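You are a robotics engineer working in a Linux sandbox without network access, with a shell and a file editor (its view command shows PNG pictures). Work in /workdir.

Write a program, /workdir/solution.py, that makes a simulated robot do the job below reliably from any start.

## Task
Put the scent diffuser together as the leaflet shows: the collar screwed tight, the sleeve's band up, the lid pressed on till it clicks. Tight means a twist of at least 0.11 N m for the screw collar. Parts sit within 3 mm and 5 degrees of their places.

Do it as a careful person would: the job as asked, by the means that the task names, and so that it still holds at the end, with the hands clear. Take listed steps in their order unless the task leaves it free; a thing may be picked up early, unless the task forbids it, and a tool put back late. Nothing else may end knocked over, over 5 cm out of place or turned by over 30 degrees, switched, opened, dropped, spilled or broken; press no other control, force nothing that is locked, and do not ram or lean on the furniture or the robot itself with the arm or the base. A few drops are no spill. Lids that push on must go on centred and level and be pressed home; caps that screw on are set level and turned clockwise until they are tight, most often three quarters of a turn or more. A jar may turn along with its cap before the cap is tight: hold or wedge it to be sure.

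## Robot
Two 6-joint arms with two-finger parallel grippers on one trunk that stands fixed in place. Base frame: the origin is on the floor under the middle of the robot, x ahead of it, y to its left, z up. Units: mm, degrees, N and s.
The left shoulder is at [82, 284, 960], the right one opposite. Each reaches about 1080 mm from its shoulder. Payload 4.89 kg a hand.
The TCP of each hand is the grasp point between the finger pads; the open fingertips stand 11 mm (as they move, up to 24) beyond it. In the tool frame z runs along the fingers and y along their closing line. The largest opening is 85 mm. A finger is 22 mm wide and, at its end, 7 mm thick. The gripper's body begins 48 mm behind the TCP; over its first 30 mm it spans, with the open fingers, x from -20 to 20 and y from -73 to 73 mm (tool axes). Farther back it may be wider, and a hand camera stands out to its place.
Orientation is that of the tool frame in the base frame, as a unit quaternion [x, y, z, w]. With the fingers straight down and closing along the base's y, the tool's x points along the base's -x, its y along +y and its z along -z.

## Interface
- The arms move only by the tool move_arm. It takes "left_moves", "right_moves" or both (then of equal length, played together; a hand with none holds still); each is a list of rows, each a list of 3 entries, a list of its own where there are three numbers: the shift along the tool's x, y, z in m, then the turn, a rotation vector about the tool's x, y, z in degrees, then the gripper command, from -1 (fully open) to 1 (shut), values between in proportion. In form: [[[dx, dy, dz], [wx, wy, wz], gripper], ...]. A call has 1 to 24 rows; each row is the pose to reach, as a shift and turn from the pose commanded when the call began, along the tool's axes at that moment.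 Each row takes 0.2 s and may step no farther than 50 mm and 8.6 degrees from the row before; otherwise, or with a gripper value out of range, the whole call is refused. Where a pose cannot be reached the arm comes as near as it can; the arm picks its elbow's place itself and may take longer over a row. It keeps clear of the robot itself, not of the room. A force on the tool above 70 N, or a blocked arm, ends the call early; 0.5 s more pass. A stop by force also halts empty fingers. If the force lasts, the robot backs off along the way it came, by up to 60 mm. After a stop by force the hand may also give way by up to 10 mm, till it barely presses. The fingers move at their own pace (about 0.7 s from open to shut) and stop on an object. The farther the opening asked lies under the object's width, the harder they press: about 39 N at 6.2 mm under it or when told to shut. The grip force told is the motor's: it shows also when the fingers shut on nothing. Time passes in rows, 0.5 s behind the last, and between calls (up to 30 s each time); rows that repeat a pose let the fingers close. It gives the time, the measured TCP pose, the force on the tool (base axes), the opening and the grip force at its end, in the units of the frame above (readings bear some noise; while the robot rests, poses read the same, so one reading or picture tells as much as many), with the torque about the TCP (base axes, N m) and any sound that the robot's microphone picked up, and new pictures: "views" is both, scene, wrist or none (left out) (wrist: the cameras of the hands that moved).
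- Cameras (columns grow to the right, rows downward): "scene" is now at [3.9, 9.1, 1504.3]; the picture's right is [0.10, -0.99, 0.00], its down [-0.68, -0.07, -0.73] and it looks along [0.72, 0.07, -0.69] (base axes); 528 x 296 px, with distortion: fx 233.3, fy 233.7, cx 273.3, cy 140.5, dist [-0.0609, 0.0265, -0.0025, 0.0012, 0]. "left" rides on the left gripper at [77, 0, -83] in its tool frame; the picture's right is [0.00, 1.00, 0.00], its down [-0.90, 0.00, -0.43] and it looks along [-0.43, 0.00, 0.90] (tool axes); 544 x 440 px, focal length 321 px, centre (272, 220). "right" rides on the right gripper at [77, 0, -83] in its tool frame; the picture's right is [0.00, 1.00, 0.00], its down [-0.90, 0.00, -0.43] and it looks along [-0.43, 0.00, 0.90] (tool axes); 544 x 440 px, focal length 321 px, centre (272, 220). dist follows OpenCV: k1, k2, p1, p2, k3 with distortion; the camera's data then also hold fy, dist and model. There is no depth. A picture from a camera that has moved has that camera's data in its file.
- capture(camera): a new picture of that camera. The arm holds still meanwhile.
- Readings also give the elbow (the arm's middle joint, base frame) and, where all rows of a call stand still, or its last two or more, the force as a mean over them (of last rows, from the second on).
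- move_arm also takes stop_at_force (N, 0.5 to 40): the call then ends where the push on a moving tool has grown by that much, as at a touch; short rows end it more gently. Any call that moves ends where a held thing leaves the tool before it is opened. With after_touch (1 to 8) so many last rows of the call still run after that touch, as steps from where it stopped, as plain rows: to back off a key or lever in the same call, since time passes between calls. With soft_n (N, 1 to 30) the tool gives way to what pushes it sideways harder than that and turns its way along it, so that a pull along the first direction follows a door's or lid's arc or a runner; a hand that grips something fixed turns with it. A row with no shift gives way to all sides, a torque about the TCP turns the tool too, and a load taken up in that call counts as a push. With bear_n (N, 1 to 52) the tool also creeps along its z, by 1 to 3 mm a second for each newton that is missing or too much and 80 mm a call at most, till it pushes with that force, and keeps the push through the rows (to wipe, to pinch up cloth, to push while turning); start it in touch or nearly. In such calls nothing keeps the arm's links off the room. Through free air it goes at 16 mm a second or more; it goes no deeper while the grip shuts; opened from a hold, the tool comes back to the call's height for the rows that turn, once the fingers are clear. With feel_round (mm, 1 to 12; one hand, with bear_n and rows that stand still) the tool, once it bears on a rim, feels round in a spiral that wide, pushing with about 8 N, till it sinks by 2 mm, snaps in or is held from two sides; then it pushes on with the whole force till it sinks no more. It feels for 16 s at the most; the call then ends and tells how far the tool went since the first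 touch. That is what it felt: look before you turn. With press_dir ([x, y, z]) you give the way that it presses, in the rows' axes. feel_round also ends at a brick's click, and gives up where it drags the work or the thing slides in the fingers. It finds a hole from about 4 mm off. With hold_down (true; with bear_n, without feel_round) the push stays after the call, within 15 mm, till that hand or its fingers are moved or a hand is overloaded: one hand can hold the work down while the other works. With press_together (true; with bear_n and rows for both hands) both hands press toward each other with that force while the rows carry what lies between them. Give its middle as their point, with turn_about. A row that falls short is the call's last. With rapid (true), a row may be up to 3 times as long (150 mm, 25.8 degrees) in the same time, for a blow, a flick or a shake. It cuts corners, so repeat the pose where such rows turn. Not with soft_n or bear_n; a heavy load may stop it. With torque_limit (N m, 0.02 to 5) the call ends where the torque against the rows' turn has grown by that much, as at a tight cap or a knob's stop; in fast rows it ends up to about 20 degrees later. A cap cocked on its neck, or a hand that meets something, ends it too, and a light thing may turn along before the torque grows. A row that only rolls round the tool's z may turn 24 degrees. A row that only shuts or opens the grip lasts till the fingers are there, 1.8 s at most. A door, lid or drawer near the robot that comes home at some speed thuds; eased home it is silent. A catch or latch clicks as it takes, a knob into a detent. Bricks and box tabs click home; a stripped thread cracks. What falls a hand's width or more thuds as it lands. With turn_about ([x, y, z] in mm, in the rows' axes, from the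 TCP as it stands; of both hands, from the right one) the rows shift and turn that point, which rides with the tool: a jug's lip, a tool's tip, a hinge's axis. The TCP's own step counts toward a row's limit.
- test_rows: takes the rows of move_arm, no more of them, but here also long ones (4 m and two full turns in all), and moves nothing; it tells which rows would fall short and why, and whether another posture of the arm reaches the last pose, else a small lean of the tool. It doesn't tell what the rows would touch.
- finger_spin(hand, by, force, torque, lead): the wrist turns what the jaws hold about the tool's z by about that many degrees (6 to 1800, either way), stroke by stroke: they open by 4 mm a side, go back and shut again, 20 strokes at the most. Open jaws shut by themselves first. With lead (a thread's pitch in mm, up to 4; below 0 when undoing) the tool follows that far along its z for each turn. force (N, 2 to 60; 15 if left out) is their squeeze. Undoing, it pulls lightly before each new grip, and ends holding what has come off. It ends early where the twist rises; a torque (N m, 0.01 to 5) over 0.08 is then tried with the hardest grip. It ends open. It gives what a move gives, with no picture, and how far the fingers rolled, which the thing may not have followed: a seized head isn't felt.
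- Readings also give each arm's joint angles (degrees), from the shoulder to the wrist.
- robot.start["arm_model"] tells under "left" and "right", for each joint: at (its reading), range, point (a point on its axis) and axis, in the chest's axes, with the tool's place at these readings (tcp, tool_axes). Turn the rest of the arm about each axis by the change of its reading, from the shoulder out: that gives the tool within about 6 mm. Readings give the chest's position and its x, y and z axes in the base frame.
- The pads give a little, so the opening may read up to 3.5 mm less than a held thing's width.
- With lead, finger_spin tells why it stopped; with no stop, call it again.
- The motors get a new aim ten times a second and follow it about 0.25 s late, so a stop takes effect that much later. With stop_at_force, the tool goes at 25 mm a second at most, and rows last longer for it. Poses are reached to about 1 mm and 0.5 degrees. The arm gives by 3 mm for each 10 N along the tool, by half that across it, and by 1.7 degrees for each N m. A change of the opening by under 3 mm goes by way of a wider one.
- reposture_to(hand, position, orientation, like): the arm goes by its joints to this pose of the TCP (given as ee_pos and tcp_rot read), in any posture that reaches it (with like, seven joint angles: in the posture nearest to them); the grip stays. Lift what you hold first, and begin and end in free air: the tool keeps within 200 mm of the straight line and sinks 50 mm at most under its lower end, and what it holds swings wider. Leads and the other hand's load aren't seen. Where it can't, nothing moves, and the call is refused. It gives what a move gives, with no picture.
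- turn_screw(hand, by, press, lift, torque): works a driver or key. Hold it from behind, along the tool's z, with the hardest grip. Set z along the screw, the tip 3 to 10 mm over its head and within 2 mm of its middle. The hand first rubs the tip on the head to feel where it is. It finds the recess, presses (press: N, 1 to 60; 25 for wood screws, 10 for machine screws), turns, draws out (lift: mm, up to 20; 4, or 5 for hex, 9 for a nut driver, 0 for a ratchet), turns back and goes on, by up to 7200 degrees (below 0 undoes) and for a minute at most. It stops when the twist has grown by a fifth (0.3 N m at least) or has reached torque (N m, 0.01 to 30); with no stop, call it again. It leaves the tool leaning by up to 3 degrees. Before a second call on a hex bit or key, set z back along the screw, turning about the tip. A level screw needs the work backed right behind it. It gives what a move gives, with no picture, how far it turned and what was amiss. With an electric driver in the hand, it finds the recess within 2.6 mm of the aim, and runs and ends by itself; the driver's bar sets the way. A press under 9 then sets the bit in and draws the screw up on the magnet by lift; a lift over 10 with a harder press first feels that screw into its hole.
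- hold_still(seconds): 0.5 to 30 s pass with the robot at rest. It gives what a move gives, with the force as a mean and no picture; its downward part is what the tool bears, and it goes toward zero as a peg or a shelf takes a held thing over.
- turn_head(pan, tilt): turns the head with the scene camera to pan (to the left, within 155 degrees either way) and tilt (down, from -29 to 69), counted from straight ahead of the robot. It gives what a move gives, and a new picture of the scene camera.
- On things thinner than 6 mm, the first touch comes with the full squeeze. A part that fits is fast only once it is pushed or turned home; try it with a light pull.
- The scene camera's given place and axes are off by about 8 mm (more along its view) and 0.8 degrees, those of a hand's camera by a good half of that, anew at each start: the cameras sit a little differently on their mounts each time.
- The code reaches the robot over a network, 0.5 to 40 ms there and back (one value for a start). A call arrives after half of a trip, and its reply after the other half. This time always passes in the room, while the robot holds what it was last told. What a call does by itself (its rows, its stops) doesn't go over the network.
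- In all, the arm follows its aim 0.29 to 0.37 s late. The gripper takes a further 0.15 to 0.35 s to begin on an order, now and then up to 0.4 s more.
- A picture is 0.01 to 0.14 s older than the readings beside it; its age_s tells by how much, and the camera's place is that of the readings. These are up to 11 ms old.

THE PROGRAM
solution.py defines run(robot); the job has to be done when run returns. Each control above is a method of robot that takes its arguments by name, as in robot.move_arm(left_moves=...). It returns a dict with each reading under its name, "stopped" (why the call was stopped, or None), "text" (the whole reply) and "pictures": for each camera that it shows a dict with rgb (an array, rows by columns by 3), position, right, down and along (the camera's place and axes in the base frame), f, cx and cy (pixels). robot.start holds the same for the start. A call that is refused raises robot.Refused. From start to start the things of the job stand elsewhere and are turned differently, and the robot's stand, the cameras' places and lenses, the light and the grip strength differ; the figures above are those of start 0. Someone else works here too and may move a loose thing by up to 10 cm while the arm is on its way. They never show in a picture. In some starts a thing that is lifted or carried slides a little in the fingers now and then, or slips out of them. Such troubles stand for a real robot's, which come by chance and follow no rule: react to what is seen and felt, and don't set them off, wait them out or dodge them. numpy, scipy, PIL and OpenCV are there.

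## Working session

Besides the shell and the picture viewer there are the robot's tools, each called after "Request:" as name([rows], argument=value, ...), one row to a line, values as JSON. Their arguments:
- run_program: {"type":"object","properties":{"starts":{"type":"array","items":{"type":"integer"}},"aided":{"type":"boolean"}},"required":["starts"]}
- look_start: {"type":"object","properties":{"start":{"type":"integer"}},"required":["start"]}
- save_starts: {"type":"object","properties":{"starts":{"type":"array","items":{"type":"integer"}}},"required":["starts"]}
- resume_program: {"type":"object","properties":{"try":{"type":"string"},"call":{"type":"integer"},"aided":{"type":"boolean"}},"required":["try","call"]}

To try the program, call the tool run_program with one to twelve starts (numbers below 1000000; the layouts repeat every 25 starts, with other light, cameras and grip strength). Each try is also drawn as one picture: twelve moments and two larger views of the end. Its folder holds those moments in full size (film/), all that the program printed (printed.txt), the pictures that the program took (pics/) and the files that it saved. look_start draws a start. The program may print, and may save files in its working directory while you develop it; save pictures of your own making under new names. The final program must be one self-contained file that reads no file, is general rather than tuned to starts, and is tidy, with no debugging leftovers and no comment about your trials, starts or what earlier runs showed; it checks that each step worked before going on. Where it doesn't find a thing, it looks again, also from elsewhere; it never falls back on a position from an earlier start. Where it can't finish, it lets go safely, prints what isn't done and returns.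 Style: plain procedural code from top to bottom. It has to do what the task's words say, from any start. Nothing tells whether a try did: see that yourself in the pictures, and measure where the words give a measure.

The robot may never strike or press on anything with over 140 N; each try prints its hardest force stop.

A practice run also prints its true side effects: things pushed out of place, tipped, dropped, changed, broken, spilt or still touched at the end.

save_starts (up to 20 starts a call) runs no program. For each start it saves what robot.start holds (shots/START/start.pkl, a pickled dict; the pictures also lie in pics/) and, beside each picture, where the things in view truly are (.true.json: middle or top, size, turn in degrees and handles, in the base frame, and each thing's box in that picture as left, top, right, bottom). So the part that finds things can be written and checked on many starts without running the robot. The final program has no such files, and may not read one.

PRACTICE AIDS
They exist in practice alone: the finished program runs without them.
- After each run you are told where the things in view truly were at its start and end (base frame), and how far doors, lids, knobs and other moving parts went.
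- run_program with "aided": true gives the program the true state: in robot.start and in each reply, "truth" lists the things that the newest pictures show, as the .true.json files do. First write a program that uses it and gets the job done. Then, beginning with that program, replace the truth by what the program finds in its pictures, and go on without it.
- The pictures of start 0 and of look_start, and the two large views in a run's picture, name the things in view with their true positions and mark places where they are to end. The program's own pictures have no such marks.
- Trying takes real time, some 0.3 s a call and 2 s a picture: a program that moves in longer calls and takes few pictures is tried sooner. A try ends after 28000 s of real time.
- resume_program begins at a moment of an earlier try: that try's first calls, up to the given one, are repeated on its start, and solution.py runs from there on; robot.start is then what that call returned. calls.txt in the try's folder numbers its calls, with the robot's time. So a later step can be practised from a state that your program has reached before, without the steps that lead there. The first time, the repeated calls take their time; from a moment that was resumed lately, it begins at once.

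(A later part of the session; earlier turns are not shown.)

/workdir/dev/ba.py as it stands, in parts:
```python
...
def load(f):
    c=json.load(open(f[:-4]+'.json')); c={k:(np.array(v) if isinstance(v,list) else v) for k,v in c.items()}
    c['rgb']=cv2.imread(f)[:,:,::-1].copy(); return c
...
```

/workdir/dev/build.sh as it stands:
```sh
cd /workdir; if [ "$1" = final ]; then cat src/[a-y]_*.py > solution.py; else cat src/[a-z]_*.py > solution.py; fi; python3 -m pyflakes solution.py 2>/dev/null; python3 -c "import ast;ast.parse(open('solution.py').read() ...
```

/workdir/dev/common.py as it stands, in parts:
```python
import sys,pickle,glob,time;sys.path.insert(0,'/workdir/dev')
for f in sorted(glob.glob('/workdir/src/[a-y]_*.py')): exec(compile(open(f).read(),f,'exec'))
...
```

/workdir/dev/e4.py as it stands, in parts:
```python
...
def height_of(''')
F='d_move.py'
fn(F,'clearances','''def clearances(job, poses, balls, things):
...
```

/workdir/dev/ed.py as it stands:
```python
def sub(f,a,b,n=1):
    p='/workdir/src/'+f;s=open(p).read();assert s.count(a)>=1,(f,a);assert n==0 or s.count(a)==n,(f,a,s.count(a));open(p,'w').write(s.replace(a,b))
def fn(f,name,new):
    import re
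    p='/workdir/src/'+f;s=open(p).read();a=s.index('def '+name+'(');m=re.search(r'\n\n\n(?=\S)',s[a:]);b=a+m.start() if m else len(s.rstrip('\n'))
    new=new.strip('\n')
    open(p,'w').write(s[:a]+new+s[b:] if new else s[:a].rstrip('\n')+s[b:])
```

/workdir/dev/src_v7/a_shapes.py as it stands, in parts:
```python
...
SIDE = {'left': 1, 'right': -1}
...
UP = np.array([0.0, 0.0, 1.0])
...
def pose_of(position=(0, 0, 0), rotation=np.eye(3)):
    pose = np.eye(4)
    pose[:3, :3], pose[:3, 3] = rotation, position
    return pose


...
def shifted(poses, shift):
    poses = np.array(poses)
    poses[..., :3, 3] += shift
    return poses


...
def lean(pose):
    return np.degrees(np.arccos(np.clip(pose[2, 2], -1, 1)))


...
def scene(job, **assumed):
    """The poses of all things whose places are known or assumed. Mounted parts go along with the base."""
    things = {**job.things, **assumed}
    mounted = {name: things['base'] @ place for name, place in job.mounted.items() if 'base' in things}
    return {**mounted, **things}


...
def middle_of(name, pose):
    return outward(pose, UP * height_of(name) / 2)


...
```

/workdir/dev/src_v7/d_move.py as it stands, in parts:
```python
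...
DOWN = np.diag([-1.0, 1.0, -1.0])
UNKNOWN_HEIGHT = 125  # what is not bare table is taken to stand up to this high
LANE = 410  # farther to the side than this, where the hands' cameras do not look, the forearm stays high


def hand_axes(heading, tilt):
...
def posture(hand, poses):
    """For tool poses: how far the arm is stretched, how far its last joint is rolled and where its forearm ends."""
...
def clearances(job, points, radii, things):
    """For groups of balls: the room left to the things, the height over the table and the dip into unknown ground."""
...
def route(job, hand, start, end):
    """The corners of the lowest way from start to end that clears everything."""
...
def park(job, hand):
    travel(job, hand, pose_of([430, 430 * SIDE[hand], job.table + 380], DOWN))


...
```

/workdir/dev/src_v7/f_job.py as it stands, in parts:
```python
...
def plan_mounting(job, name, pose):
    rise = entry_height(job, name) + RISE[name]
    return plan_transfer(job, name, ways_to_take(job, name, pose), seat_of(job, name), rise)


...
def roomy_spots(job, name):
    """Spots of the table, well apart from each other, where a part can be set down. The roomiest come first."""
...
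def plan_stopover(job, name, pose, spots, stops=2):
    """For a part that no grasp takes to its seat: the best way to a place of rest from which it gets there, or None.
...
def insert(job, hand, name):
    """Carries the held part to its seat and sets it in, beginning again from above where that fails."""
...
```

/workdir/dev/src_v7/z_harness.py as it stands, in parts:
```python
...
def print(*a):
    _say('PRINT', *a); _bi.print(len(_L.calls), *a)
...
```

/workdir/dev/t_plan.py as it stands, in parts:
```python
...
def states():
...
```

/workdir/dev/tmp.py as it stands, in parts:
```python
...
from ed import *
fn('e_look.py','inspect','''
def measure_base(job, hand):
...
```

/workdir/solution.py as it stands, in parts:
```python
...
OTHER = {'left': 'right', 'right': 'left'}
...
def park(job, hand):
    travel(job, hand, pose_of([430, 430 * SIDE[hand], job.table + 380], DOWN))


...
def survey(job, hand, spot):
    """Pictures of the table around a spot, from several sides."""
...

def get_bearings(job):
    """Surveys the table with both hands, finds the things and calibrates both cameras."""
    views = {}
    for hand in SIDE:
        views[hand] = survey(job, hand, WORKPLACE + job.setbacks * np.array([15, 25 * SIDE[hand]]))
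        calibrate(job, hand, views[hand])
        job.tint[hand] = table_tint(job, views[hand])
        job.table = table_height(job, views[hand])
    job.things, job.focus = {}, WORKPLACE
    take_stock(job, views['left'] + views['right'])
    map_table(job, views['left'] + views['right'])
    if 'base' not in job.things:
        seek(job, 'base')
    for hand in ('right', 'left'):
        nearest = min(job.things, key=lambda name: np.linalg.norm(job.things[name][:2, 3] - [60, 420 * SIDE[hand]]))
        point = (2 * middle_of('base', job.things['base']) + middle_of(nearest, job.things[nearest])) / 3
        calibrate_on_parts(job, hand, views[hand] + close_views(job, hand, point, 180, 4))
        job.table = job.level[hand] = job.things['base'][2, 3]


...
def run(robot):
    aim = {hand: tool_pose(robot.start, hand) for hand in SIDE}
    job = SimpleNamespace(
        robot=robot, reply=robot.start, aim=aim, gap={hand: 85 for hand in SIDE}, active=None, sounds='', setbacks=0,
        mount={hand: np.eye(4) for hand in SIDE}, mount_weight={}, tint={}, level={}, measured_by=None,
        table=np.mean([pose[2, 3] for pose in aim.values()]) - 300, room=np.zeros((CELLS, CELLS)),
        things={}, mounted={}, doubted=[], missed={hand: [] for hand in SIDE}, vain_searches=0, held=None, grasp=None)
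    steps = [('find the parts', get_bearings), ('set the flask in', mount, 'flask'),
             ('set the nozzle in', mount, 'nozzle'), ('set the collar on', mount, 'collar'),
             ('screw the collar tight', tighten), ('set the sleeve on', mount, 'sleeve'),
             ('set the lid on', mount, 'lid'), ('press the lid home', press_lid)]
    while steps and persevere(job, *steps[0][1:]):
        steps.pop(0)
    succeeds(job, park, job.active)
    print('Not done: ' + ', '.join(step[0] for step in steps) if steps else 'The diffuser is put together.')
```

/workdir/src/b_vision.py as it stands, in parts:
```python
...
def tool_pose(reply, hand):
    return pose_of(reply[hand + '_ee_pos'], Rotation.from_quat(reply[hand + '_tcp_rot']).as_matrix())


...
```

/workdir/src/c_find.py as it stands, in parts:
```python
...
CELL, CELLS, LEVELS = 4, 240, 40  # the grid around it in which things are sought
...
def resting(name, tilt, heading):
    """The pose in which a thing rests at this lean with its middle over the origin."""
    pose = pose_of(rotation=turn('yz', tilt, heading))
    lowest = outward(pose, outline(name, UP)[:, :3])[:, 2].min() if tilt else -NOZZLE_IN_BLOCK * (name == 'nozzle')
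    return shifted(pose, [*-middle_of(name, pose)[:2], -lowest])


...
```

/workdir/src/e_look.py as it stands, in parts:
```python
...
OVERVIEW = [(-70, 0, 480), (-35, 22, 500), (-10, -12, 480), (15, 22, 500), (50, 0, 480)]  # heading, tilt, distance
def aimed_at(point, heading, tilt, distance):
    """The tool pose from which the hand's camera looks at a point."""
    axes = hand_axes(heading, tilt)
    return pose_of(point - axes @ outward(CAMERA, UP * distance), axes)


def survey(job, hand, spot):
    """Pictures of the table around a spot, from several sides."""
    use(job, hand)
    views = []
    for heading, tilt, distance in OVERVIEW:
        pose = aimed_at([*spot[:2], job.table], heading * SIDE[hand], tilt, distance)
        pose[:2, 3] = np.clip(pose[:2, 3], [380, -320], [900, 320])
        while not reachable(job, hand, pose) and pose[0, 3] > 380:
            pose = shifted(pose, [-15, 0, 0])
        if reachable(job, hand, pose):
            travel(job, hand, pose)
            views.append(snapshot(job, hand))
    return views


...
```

```bash
cd /workdir && rm -rf dev/src_v8 && cp -r src dev/src_v8 && python3 - <<'E'
import sys;sys.path.insert(0,'/workdir/dev')
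from ed import sub,fn
sub('d_move.py',"""LANE = 410  # farther to the side than this, where the hands' cameras do not look, the forearm stays high
""","""LANE = 410  # farther to the side than this, where the hands' cameras do not look, the forearm stays high
PARKING = np.array([430, 430, 380])  # where the idle hand waits: ahead, to its own side and over the table
""")
fn('d_move.py','reachable','''def idle_arm_distance(job, hand, points):
    """How far the points lie from the other arm, which hangs over and behind its parked hand."""
    x, y, z = np.moveaxis(points - UP * job.table - PARKING * [1, -SIDE[hand], 1], -1, 0)
    return np.linalg.norm([np.maximum(x, 0), y, np.minimum(z, 0)], axis=0)


def reachable(job, hand, poses):
    """Tells for each tool pose whether the arm gets there, clear of the other arm and its forearm clear of all."""
    arm = posture(hand, poses)
    outside = ((abs(arm.joints[..., 1]) > LANE) & (arm.joints[..., 2] < job.table + 420)).any(-1)
    limb = [poses[..., :3, 3] - back * poses[..., :3, 2] for back in (0, 120, 242)] + [arm.joints[..., 0, :]]
    apart = idle_arm_distance(job, hand, np.array(limb)).min(0) > 200
    fits = np.array((arm.stretch > 200) & (arm.stretch < 808) & (abs(arm.roll) < 168) & ~outside & apart)
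    low = fits & (arm.joints[..., 0, 2] < job.table + 230)
    if low.any():
        room, height, dip = clearances(job, arm.joints[low], 68, scene(job))
        fits[low] = (room > 0) & (height > 15) & (dip == 0)
    return fits
''')
sub('d_move.py',"pose_of([430, 430 * SIDE[hand], job.table + 380], DOWN)","pose_of(PARKING * [1, SIDE[hand], 1] + UP * job.table, DOWN)")
sub('e_look.py',"""        pose[:2, 3] = np.clip(pose[:2, 3], [380, -320], [900, 320])
""","""        pose[:2, 3] = np.clip(pose[:2, 3], [380, 65 * SIDE[hand] - 255], [900, 65 * SIDE[hand] + 255])
""")
E
diff -r dev/src_v8 src; cat > dev/t_arms2.py <<'E'
exec(open('/workdir/dev/common.py').read())
job=SimpleNamespace(table=740,things={},mounted={},room=np.zeros((CELLS,CELLS)),held=None,reply={'left_finger_gap':85,'right_finger_gap':85})
bad=0
for hand,x,y in product(SIDE,range(480,1101,88),range(-400,401,100)):
    n=0;last=pose_of(PARKING*[1,SIDE[hand],1]+UP*740,DOWN);home=last;err=0;mind=1e9
    for heading,tilt,distance in OVERVIEW:
        pose=aimed_at([x,y,740],heading*SIDE[hand],tilt,distance)
        pose[:2,3]=np.clip(pose[:2,3],[380,65*SIDE[hand]-255],[900,65*SIDE[hand]+255])
        while not reachable(job,hand,pose) and pose[0,3]>380: pose=shifted(pose,[-15,0,0])
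        if reachable(job,hand,pose):
            n+=1
            try: route(job,hand,last,pose);route(job,hand,pose,home)
            except Setback: err+=1
            last=pose
    if n<5 or err: print(hand,x,y,'views',n,'no route',err)
# poses of earlier tries that the new rule would forbid
for run in sorted(glob.glob('/workdir/runs/03[0-8]_*/calls.pkl')):
    calls=pickle.load(open(run,'rb'))[0];out=[]
    for i,c in enumerate(calls):
        n,k,r=c[:3]
        if n!='move_arm' or i<3: continue
        h='left' if 'left_moves' in k else 'right';P=tool_pose(r,h);arm=posture(h,P)
        d=idle_arm_distance(job,h,np.array([P[:3,3]-b*P[:3,2] for b in (0,120,242)]+[arm.joints[0]])).min()
        if d<200 and P[2,3]<1000: out.append((i,round(d),P[:3,3].round().tolist(),c[3] and c[3]['held']))
    if out: print(run.split('/')[-2],out[:4])
E
python3 dev/t_arms2.py; cat dev/t_loss.py
```

```text
diff -r dev/src_v8/d_move.py src/d_move.py
7a8
> PARKING = np.array([430, 430, 380])  # where the idle hand waits: ahead, to its own side and over the table
72a74,79
> def idle_arm_distance(job, hand, points):
>     """How far the points lie from the other arm, which hangs over and behind its parked hand."""
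>     x, y, z = np.moveaxis(points - UP * job.table - PARKING * [1, -SIDE[hand], 1], -1, 0)
>     return np.linalg.norm([np.maximum(x, 0), y, np.minimum(z, 0)], axis=0)
> 
> 
74c81
<     """Tells for each tool pose whether the arm gets there with its forearm clear of everything."""
---
>     """Tells for each tool pose whether the arm gets there, clear of the other arm and its forearm clear of all."""
77c84,86
<     fits = np.array((arm.stretch > 200) & (arm.stretch < 808) & (abs(arm.roll) < 168) & ~outside)
---
>     limb = [poses[..., :3, 3] - back * poses[..., :3, 2] for back in (0, 120, 242)] + [arm.joints[..., 0, :]]
>     apart = idle_arm_distance(job, hand, np.array(limb)).min(0) > 200
>     fits = np.array((arm.stretch > 200) & (arm.stretch < 808) & (abs(arm.roll) < 168) & ~outside & apart)
232c241
<     travel(job, hand, pose_of([430, 430 * SIDE[hand], job.table + 380], DOWN))
---
>     travel(job, hand, pose_of(PARKING * [1, SIDE[hand], 1] + UP * job.table, DOWN))
diff -r dev/src_v8/e_look.py src/e_look.py
21c21
<         pose[:2, 3] = np.clip(pose[:2, 3], [380, -320], [900, 320])
---
>         pose[:2, 3] = np.clip(pose[:2, 3], [380, 65 * SIDE[hand] - 255], [900, 65 * SIDE[hand] + 255])
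035_start102 [(103, 187, [635.0, -169.0, 879.0], None)]
035_start97 [(332, 146, [624.0, -163.0, 979.0], None)]
exec(open('dev/common.py').read())
tot=0
for d in sorted(glob.glob('runs/0*')):
    if not os.path.exists(d+'/calls.pkl') or d[5:8]<(sys.argv[1] if len(sys.argv)>1 else '015'): continue
    log=open(d+'/log.txt').read() if os.path.exists(d+'/log.txt') else ''
    if 'INJECT' in log: continue
    try: calls=pickle.load(open(d+'/calls.pkl','rb'))[0]
    except Exception: continue
    tot+=1
    for i,(n,k,r,st) in enumerate(calls):
        if n!='move_arm' or not st or not st.get('held'): continue
        h='left' if 'left_moves' in k else 'right';name=st['held']
        if r[h+'_finger_gap']<6 or 'left the tool' in str(r['stopped']):
            j=i
            while calls[j-1][3]['held']: j-=1
            t0=[tr_of(c[2],name) for c in calls[:j]];t0=[t for t in t0 if t][-1]
            later=[tr_of(c[2],name) for c in calls[i+1:i+14]];later=[t for t in later if t]
            a=np.array(calls[i-1][2].get(h+'_ee_pos'));b=np.array(r[h+'_ee_pos'])
            print(d[5:],i+1,name,'call',i-j+1,'grip %.0f'%calls[i-1][2][h+'_finger_force'],'tilt %.0f'%np.degrees(np.arccos(-tool_pose(r,h)[2,2])),'move',(b-a).round(0),'from',t0['centre'],'->',later and (np.array(later[-1]['centre'])-t0['centre']).round(0),later and later[-1]['tilt'],(r['stopped'] or '')[-30:],r.get('heard') or '')
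print(tot,'runs')
```

```bash
cd /workdir && cat dev/t_plan.py; python3 dev/t_loss.py 023 2>&1 | cut -c1-200
```

```text
exec(open('dev/common.py').read())
def states():
    seen=set()
    for run in sorted(glob.glob('runs/0[1-9][0-9]_start*'),reverse=True):
        S=int(run.split('start')[1])%25
        if S in seen or not os.path.exists(run+'/calls.pkl') or run[5:8] in ('017','019','020','021','022'): continue
        try: calls,room=pickle.load(open(run+'/calls.pkl','rb'))
        except Exception: continue
        st=[c for c in calls if c[3] and len(c[3].get('level',()))==2 and len(c[3]['things'])==7]
        if not st: continue
        seen.add(S);c=st[0]
        yield S,SimpleNamespace(**c[3],room=regrid(calls,room),doubted=[],missed={h:[] for h in SIDE},reply=c[2],setbacks=0)
if __name__=='__main__' and sys.argv[1]=='normal':
  for S,job in sorted(states(),key=lambda x:x[0]):
    out=[]
    for n in ORDER:
        p=plan_mounting(job,n,job.things[n]);out.append('%s:%s'%(n[:2],p and '%s %3.0f t%d'%(p.hand[0],p.cost,p.tilt)))
        job.things.pop(n);job.mounted[n]=pose_of(UP*HOME[n])
        if n=='collar': s=plan_strokes(job,scene(job)['collar']);out.append('%s t%d s%d'%(s[0][0],s[1],s[3]))
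    print(S,' | '.join(out))
if __name__=='__main__' and sys.argv[1]=='lying':
  import collections
  g=np.random.default_rng(int(sys.argv[2]));C=collections.Counter();tm=0
  for S,job in sorted(states(),key=lambda x:x[0]):
    for n in ('sleeve','collar'):
        if lean(job.things[n])>90: job.things[n]=flipped(n,job.things[n])
    for n in ORDER:
        home=job.things.pop(n)
        for tilt in [t for t in LEANS[n] if t]:
            for _ in range(100):
                a=g.uniform(0,6.28);p=shifted(resting(n,tilt,g.uniform(0,360)),[*(home[:2,3]+g.uniform(0,90)*np.array([np.cos(a),np.sin(a)])),job.table])
                pts=outward(p,outline(n,UP)[:,:3])
                if room_around(job,n,pts).min()>0.1: break
            job.things[n]=p;chain='';t1=time.time();costs=[]
            for _ in range(4):
                t0=time.time()
                pl=plan_mounting(job,n,job.things[n])
                if pl: chain+='M';break
                so=plan_stopover(job,n,job.things[n],roomy_spots(job,n));tm=max(tm,time.time()-t0)
                if not so: chain+="A" if plan_setting_aside(job,n) else "D";break
                chain+='s';costs.append(round(so.cost));job.things[n]=so.rest
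            C[n,tilt,chain]+=1
            if chain[-1]!='M' or time.time()-t1>8: print(S,n,tilt,chain,'%.0fs'%(time.time()-t1),costs,middle_of(n,p).round(),'room %.0f'%room_around(job,n,pts).min(),flush=True)
            job.things.pop(n)
        job.mounted[n]=pose_of(UP*HOME[n])
  for k in sorted(C): print(k,C[k])
  print(tm)
if __name__=='__main__' and sys.argv[1]=='nozzle':
  import collections
  g=np.random.default_rng(int(sys.argv[2]));C=collections.Counter();n='nozzle';ims=[]
  for S,job in sorted(states(),key=lambda x:x[0]):
    for m in ('sleeve','collar'):
        if lean(job.things[m])>90: job.things[m]=flipped(m,job.things[m])
    job.things.pop('flask');job.mounted['flask']=pose_of(UP*10);home=job.things.pop(n)
    for rep in range(3):
        for _ in range(100):
            a=g.uniform(0,6.28);p=shifted(resting(n,96,g.uniform(0,360)),[*(home[:2,3]+g.uniform(30,110)*np.array([np.cos(a),np.sin(a)])),job.table])
            pts=outward(p,outline(n,UP)[:,:3])
            if room_around(job,n,pts).min()>0.1: break
        ways=ways_to_take(job,n,p);job.things[n]=p
        ok=bool(plan_mounting(job,n,p) or plan_stopover(job,n,job.things[n],roomy_spots(job,n)))
        sv=job.things;job.things={n:p,'base':shifted(sv['base'],[-2000,0,0])};free=len(ways_to_take(job,n,p));job.things=sv
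        C[ok,len(ways)>0,free>0]+=1
        if not ok: print(S,middle_of(n,p).round(),'hd %.0f'%bearing(p[:,2]),'block',(job.things['block'][:2,3]-middle_of(n,p)[:2]).round(),'room %.0f'%room_around(job,n,pts).min(),len(ways),free,flush=True)
        job.things.pop(n)
  print(C)
023_start43 65 flask call 1 grip 39 tilt 0 move [-0. -0. 63.] from [838.0, 136.0, 773.0] -> [-56. -46. -17.] 90 d pose is now the measured one 
023_start44 231 sleeve call 32 grip 34 tilt 0 move [-15.  42.   2.] from [748.0, 135.0, 787.0] -> [-501. -689. -759.] 90 d pose is now the measured one 
028_start73 286 lid call 50 grip 21 tilt 1 move [  1.  -1. -39.] from [580.0, -119.0, 755.0] -> [105.  42. 118.] 0 d pose is now the measured one 
028_start74 237 lid call 1 grip 29 tilt 0 move [  1.  -0. 120.] from [591.0, 19.0, 754.0] -> [14. 10.  0.] 0 d pose is now the measured one 
028_start75 116 collar call 2 grip 23 tilt 10 move [  92. -145.   -0.] from [771.0, 181.0, 748.0] -> [ 64. -85.   6.] 90 d pose is now the measured one thud
028_start75 362 sleeve call 1 grip 24 tilt 15 move [ 1. -1. 99.] from [826.0, -104.0, 788.0] -> [ 1.  0. -1.] 0 d pose is now the measured one 
028_start77 62 flask call 2 grip 33 tilt 0 move [76. 43.  0.] from [692.0, -83.0, 773.0] -> [-24.   0. -17.] 90 d pose is now the measured one 
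028_start78 53 flask call 1 grip 20 tilt 5 move [-1. -1. 62.] from [839.0, -77.0, 773.0] -> [ 71.  34. -17.] 90  
028_start82 208 sleeve call 1 grip 44 tilt 0 move [ 1.  1. 94.] from [735.0, -139.0, 788.0] -> [-1. -1. -1.] 0 d pose is now the measured one 
029_start84 117 collar call 1 grip 44 tilt 0 move [ 0. -1. 80.] from [847.0, -265.0, 748.0] -> [-1. -5. -1.] 0 d pose is now the measured one 
029_start85 60 flask call 1 grip 43 tilt 0 move [ 1.  0. 69.] from [564.0, -76.0, 773.0] -> [-204. -414. -757.] 90  
029_start89 151 collar call 3 grip 44 tilt 0 move [ 96. -40.   1.] from [661.0, 26.0, 747.0] -> [ 15. -20.   7.] 90 d pose is now the measured one thud
029_start91 121 collar call 1 grip 43 tilt 0 move [-1.  1. 74.] from [568.0, -88.0, 748.0] -> [-1.  0. -1.] 0 d pose is now the measured one 
029_start91 250 sleeve call 1 grip 42 tilt 0 move [ -1.   0. 100.] from [657.0, -177.0, 787.0] -> [ 0. -2.  0.] 0 d pose is now the measured one 
029_start91 315 lid call 2 grip 42 tilt 0 move [  81. -118.    0.] from [653.0, 60.0, 755.0] -> [ 76. -53.  -1.] 0 d pose is now the measured one thud
029_start91 345 lid call 3 grip 43 tilt 0 move [ 44. -97.   1.] from [729.0, 6.0, 755.0] -> [ 12. -27.  -1.] 0 d pose is now the measured one thud
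029_start92 286 lid call 1 grip 22 tilt 0 move [ -0.  -1. 116.] from [761.0, 90.0, 755.0] -> [-1.  1. -1.] 0 d pose is now the measured one 
029_start93 252 lid call 1 grip 22 tilt 5 move [ -1.  -1. 114.] from [804.0, 219.0, 754.0] -> [15. -1.  0.] 0 d pose is now the measured one 
029_start94 129 collar call 2 grip 26 tilt 0 move [ 34. -53.  -0.] from [651.0, 51.0, 748.0] -> [ 17. -30.  -1.] 0 d pose is now the measured one thud
038_start115 264 lid call 1 grip 36 tilt 0 move [  1.  -0. 128.] from [796.0, 91.0, 755.0] -> [ 8. 18. -1.] 0 d pose is now the measured one 
038_start116 62 flask call 1 grip 40 tilt 0 move [-1. -0. 63.] from [753.0, -67.0, 773.0] -> [ 24. -29.  -2.] 57 d pose is now the measured one 
038_start117 245 lid call 1 grip 23 tilt 0 move [ -1.  -0. 108.] from [760.0, 90.0, 755.0] -> [-4. 12. -1.] 0 d pose is now the measured one 
54 runs
```

```bash
cd /workdir && (timeout 500 python3 dev/t_plan.py normal > /tmp/n.txt 2>&1 &) ; timeout 550 python3 dev/t_plan.py lying 1 | tail -32; cat /tmp/n.txt
```

```text
0 nozzle 96 D 0s [] [943. 137. 749.] room 11
0 lid 155 sM 26s [519] [705. -30. 756.] room 14
1 nozzle 96 D 0s [] [896.  63. 749.] room 4
1 lid 155 ssM 10s [438, 292] [ 763. -107.  756.] room 33
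2 nozzle 96 sM 26s [708] [968. -93. 749.] room 14
3 flask 90 sM 47s [553] [ 795. -112.  755.] room 28
3 collar 180 ssM 72s [695, 442] [747. 215. 747.] room 9
3 lid 155 ssM 23s [638, 304] [ 931. -104.  756.] room 28
4 flask 90 D 0s [] [727.   1. 756.] room 1
4 collar 180 ssM 55s [480, 375] [794.  99. 747.] room 30
5 collar 90 A 0s [] [737.  -7. 754.] room 1
6 flask 90 ssM 10s [373, 232] [689. 135. 756.] room 4
6 nozzle 96 D 0s [] [1050.   77.  749.] room 34
7 nozzle 96 D 0s [] [885.   7. 749.] room 21
8 nozzle 96 D 0s [] [989. -24. 750.] room 26
8 collar 180 ssM 28s [409, 333] [589. -21. 748.] room 17
9 collar 180 ssM 13s [518, 258] [ 859. -241.  747.] room 48
10 lid 155 sM 22s [500] [646.  24. 755.] room 6
0 fl:l  44 t10 | no:l  51 t10 | co:l  54 t10 | l t8 s110 | sl:l  60 t15 | li:l  31 t10
1 fl:r  33 t0 | no:l  50 t10 | co:r  26 t0 | r t0 s180 | sl:r  83 t10 | li:r  21 t0
2 fl:r  32 t0 | no:r  65 t15 | co:l  41 t0 | l t0 s180 | sl:r  34 t0 | li:l   7 t0
3 fl:l  42 t5 | no:l  69 t20 | co:l  35 t0 | l t0 s180 | sl:l  28 t0 | li:r  59 t25
4 fl:l  39 t0 | no:None | co:l  17 t0 | l t0 s180 | sl:r  34 t0 | li:l   1 t0
5 fl:r  57 t0 | no:r  58 t10 | co:r  98 t25 | r t0 s180 | sl:r  37 t0 | li:r  14 t0
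6 fl:l 114 t0 | no:l  82 t25 | co:l  32 t0 | l t0 s180 | sl:l  68 t20 | li:l  14 t0
7 fl:r  44 t0 | no:l  61 t15 | co:r  44 t10 | r t0 s180 | sl:r  38 t0 | li:r   8 t0
8 fl:l  23 t0 | no:r  66 t15 | co:r  47 t0 | l t0 s180 | sl:r  34 t0 | li:l  14 t0
9 fl:r  31 t0 | no:r  42 t0 | co:r  26 t0 | l t0 s180 | sl:l  28 t0 | li:l  11 t5
10 fl:l  46 t0 | no:r  37 t0 | co:r  38 t0 | l t0 s180 | sl:r  34 t0 | li:l  11 t5
11 fl:l  30 t0 | no:r  54 t10 | co:l  32 t0 | l t0 s180 | sl:r  34 t0 | li:r  14 t0
12 fl:l  28 t0 | no:l  44 t5 | co:l  28 t0 | l t0 s180 | sl:r  40 t0 | li:l  24 t0
13 fl:l  30 t0 | no:r  37 t0 | co:l  17 t0 | l t0 s180 | sl:r  35 t0 | li:r  21 t0
14 fl:r  33 t0 | no:l  50 t10 | co:r  38 t0 | r t0 s180 | sl:r  73 t20 | li:l  36 t10
15 fl:r  90 t25 | no:l  35 t0 | co:l  32 t0 | l t0 s180 | sl:r  45 t5 | li:l   3 t0
16 fl:r  36 t0 | no:r  37 t0 | co:r  38 t0 | r t0 s180 | sl:r  35 t0 | li:r  17 t0
17 fl:r  34 t0 | no:l  46 t5 | co:l  38 t10 | l t0 s180 | sl:r  85 t25 | li:l   1 t0
18 fl:l  27 t0 | no:l 104 t35 | co:r  34 t0 | l t0 s180 | sl:r  56 t10 | li:l  29 t5
19 fl:r  39 t0 | no:r  42 t5 | co:l  31 t0 | l t0 s180 | sl:l  28 t0 | li:r  21 t0
20 fl:r  41 t0 | no:r  46 t5 | co:r  68 t20 | r t0 s180 | sl:r  74 t-10 | li:r  32 t5
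21 fl:l  23 t0 | no:l  40 t5 | co:r  44 t5 | l t0 s180 | sl:r  42 t0 | li:l   5 t0
22 fl:r  35 t0 | no:r  67 t15 | co:l  40 t0 | l t0 s180 | sl:l  28 t0 | li:r  32 t-5
23 fl:r  33 t0 | no:r  37 t0 | co:l  18 t0 | l t0 s180 | sl:r  34 t0 | li:l   9 t0
24 fl:l  39 t0 | no:r  48 t5 | co:r  24 t0 | l t0 s180 | sl:l  29 t0 | li:l  14 t0
```

```bash
cd /workdir && cat > /tmp/t4.py <<'E'
import sys; sys.argv=['x','none']
exec(open('dev/t_plan.py').read())
new=reachable
ns={}
src=open('dev/src_v8/d_move.py').read();a=src.index('def reachable');exec(src[a:src.index('\n\n\n',a)].replace('def reachable','def old'))
for S,job in states():
    if S==4:
        print({n:(middle_of(n,p).round().tolist(),round(lean(p))) for n,p in job.things.items()})
        job.things.pop('flask');job.mounted['flask']=pose_of(UP*10)
        for f in (old,new):
            reachable=f;t=time.process_time();p=plan_mounting(job,'nozzle',job.things['nozzle']);print(f.__name__,p and p.cost,time.process_time()-t)
    if S==3:
        n='flask';p=shifted(resting(n,90,40),[795,-112,job.table]);job.things[n]=p
        for f in (old,new):
            reachable=f;t=time.process_time();s=plan_stopover(job,n,p,roomy_spots(job,n));print(f.__name__,s and s.cost,time.process_time()-t)
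E
python3 /tmp/t4.py; uptime
```

```text
{'base': ([737.0, -71.0, 759.0], 0), 'sleeve': ([866.0, -71.0, 788.0], 0), 'lid': ([864.0, 84.0, 755.0], 0), 'block': ([974.0, 65.0, 765.0], 0), 'flask': ([737.0, -71.0, 783.0], 0), 'collar': ([788.0, 75.0, 747.0], 0), 'nozzle': ([855.0, -125.0, 750.0], 95)}
old None 0.028204139999999933
reachable None 0.027615839999999947
old 490.0648830004113 9.658976717
reachable 490.0648830004113 10.203078387000001
 01:47:49 up 13:28,  0 users,  load average: 0.86, 0.88, 0.75
```

```bash
cd /workdir && sh dev/build.sh final && awk 'length>120' solution.py | wc -l && python3 -c "import solution; print('ok')" && cp solution.py dev/final_v9.py && rm -rf dev/src_v9 && cp -r src dev/src_v9
```

```text
1704 solution.py
0
ok
```

Request:
run_program(starts=[214], aided=false)

```text
start 214: the program ran to its end; ended at 628 s after 292 calls; force stops 0; side effects: none; picture: runs/041_start214/film.png
truly, at the start (base frame, mm): diffuser base middle [839.0, -50.0, 759.0], turned -85.0 degrees; square flask middle [746.0, 39.0, 773.0], turned 166.0 degrees; diffuser sleeve middle [954.0, -77.0, 787.0], turned -111.0 degrees; screw collar middle [661.0, 26.0, 747.0], turned 10.0 degrees; diffuser lid middle [667.0, -164.0, 754.0], turned -127.0 degrees; folded teal t-shirt middle [776.0, 252.0, 771.0], turned -89.0 degrees; folded teal t-shirt middle [774.0, 255.0, 750.0], turned -91.0 degrees; drying block middle [853.0, 64.0, 765.0], turned -87.0 degrees
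truly, at the end (base frame, mm): diffuser base middle [839.0, -50.0, 759.0], turned -85.0 degrees; square flask middle [839.0, -50.0, 783.0], turned -176.0 degrees; mist nozzle middle [838.0, -50.0, 808.0], turned 171.0 degrees; diffuser sleeve middle [838.0, -49.0, 817.0], turned -104.0 degrees; diffuser lid middle [838.0, -49.0, 873.0], turned -163.0 degrees
Setback: the fingers did not close on the collar as they should
The diffuser is put together.
```

```bash
cd /workdir && python3 - <<'E'
s=open('solution.py').read()
a=s.index("    steps = [('find the parts'")
s=s[:a]+'''    get_bearings(job)
    for hand, spot in [('right', (750, 304)), ('right', (860, 210)), ('right', (560, 330)), ('left', (995, -240)),
                       ('left', (860, -210)), ('left', (560, -330))]:
        try:
            views = survey(job, hand, np.array(spot))
            print(hand, spot, len(views), 'views; nearest to the parked arm',
                  min(idle_arm_distance(job, hand, v.tool[:3, 3]) for v in views).round(),
                  'other hand force', job.reply[OTHER[hand] + '_force'])
        except Setback as e:
            print(hand, spot, 'SETBACK', e)
    park(job, job.active)
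'''
open('solution.py','w').write(s)
E
```

```text
(no output)
```

Request:
run_program(starts=[214], aided=true)

```text
start 214: the program ran to its end; ended at 257 s after 112 calls; force stops 0; side effects: none; picture: runs/042_start214/film.png
truly, at the start (base frame, mm): diffuser base middle [839.0, -50.0, 759.0], turned -85.0 degrees; square flask middle [746.0, 39.0, 773.0], turned 166.0 degrees; diffuser sleeve middle [954.0, -77.0, 787.0], turned -111.0 degrees; screw collar middle [661.0, 26.0, 747.0], turned 10.0 degrees; diffuser lid middle [667.0, -164.0, 754.0], turned -127.0 degrees; folded teal t-shirt middle [776.0, 252.0, 771.0], turned -89.0 degrees; folded teal t-shirt middle [774.0, 255.0, 750.0], turned -91.0 degrees; drying block middle [853.0, 64.0, 765.0], turned -87.0 degrees
truly, at the end (base frame, mm): diffuser base middle [839.0, -50.0, 759.0], turned -85.0 degrees; square flask middle [746.0, 39.0, 773.0], turned 166.0 degrees; mist nozzle middle [853.0, 64.0, 782.0], turned -177.0 degrees; diffuser sleeve middle [954.0, -77.0, 787.0], turned -111.0 degrees; screw collar middle [661.0, 26.0, 747.0], turned 10.0 degrees; diffuser lid middle [667.0, -164.0, 754.0], turned -127.0 degrees
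right (750, 304) 5 views; nearest to the parked arm 257.0 other hand force [-0.1, -0.3, -0.6]
right (860, 210) 5 views; nearest to the parked arm 257.0 other hand force [0.2, 0.9, -0.2]
right (560, 330) 5 views; nearest to the parked arm 246.0 other hand force [0.1, 0.7, 1.3]
left (995, -240) 5 views; nearest to the parked arm 258.0 other hand force [0.3, -0.4, -0.2]
left (860, -210) 5 views; nearest to the parked arm 257.0 other hand force [0.4, -0.5, -0.4]
left (560, -330) 5 views; nearest to the parked arm 248.0 other hand force [0.3, 0.5, -0.6]
```

```bash
cd /workdir && sh dev/build.sh final && cmp solution.py dev/final_v9.py && echo restored
```

```text
1704 solution.py
restored
```

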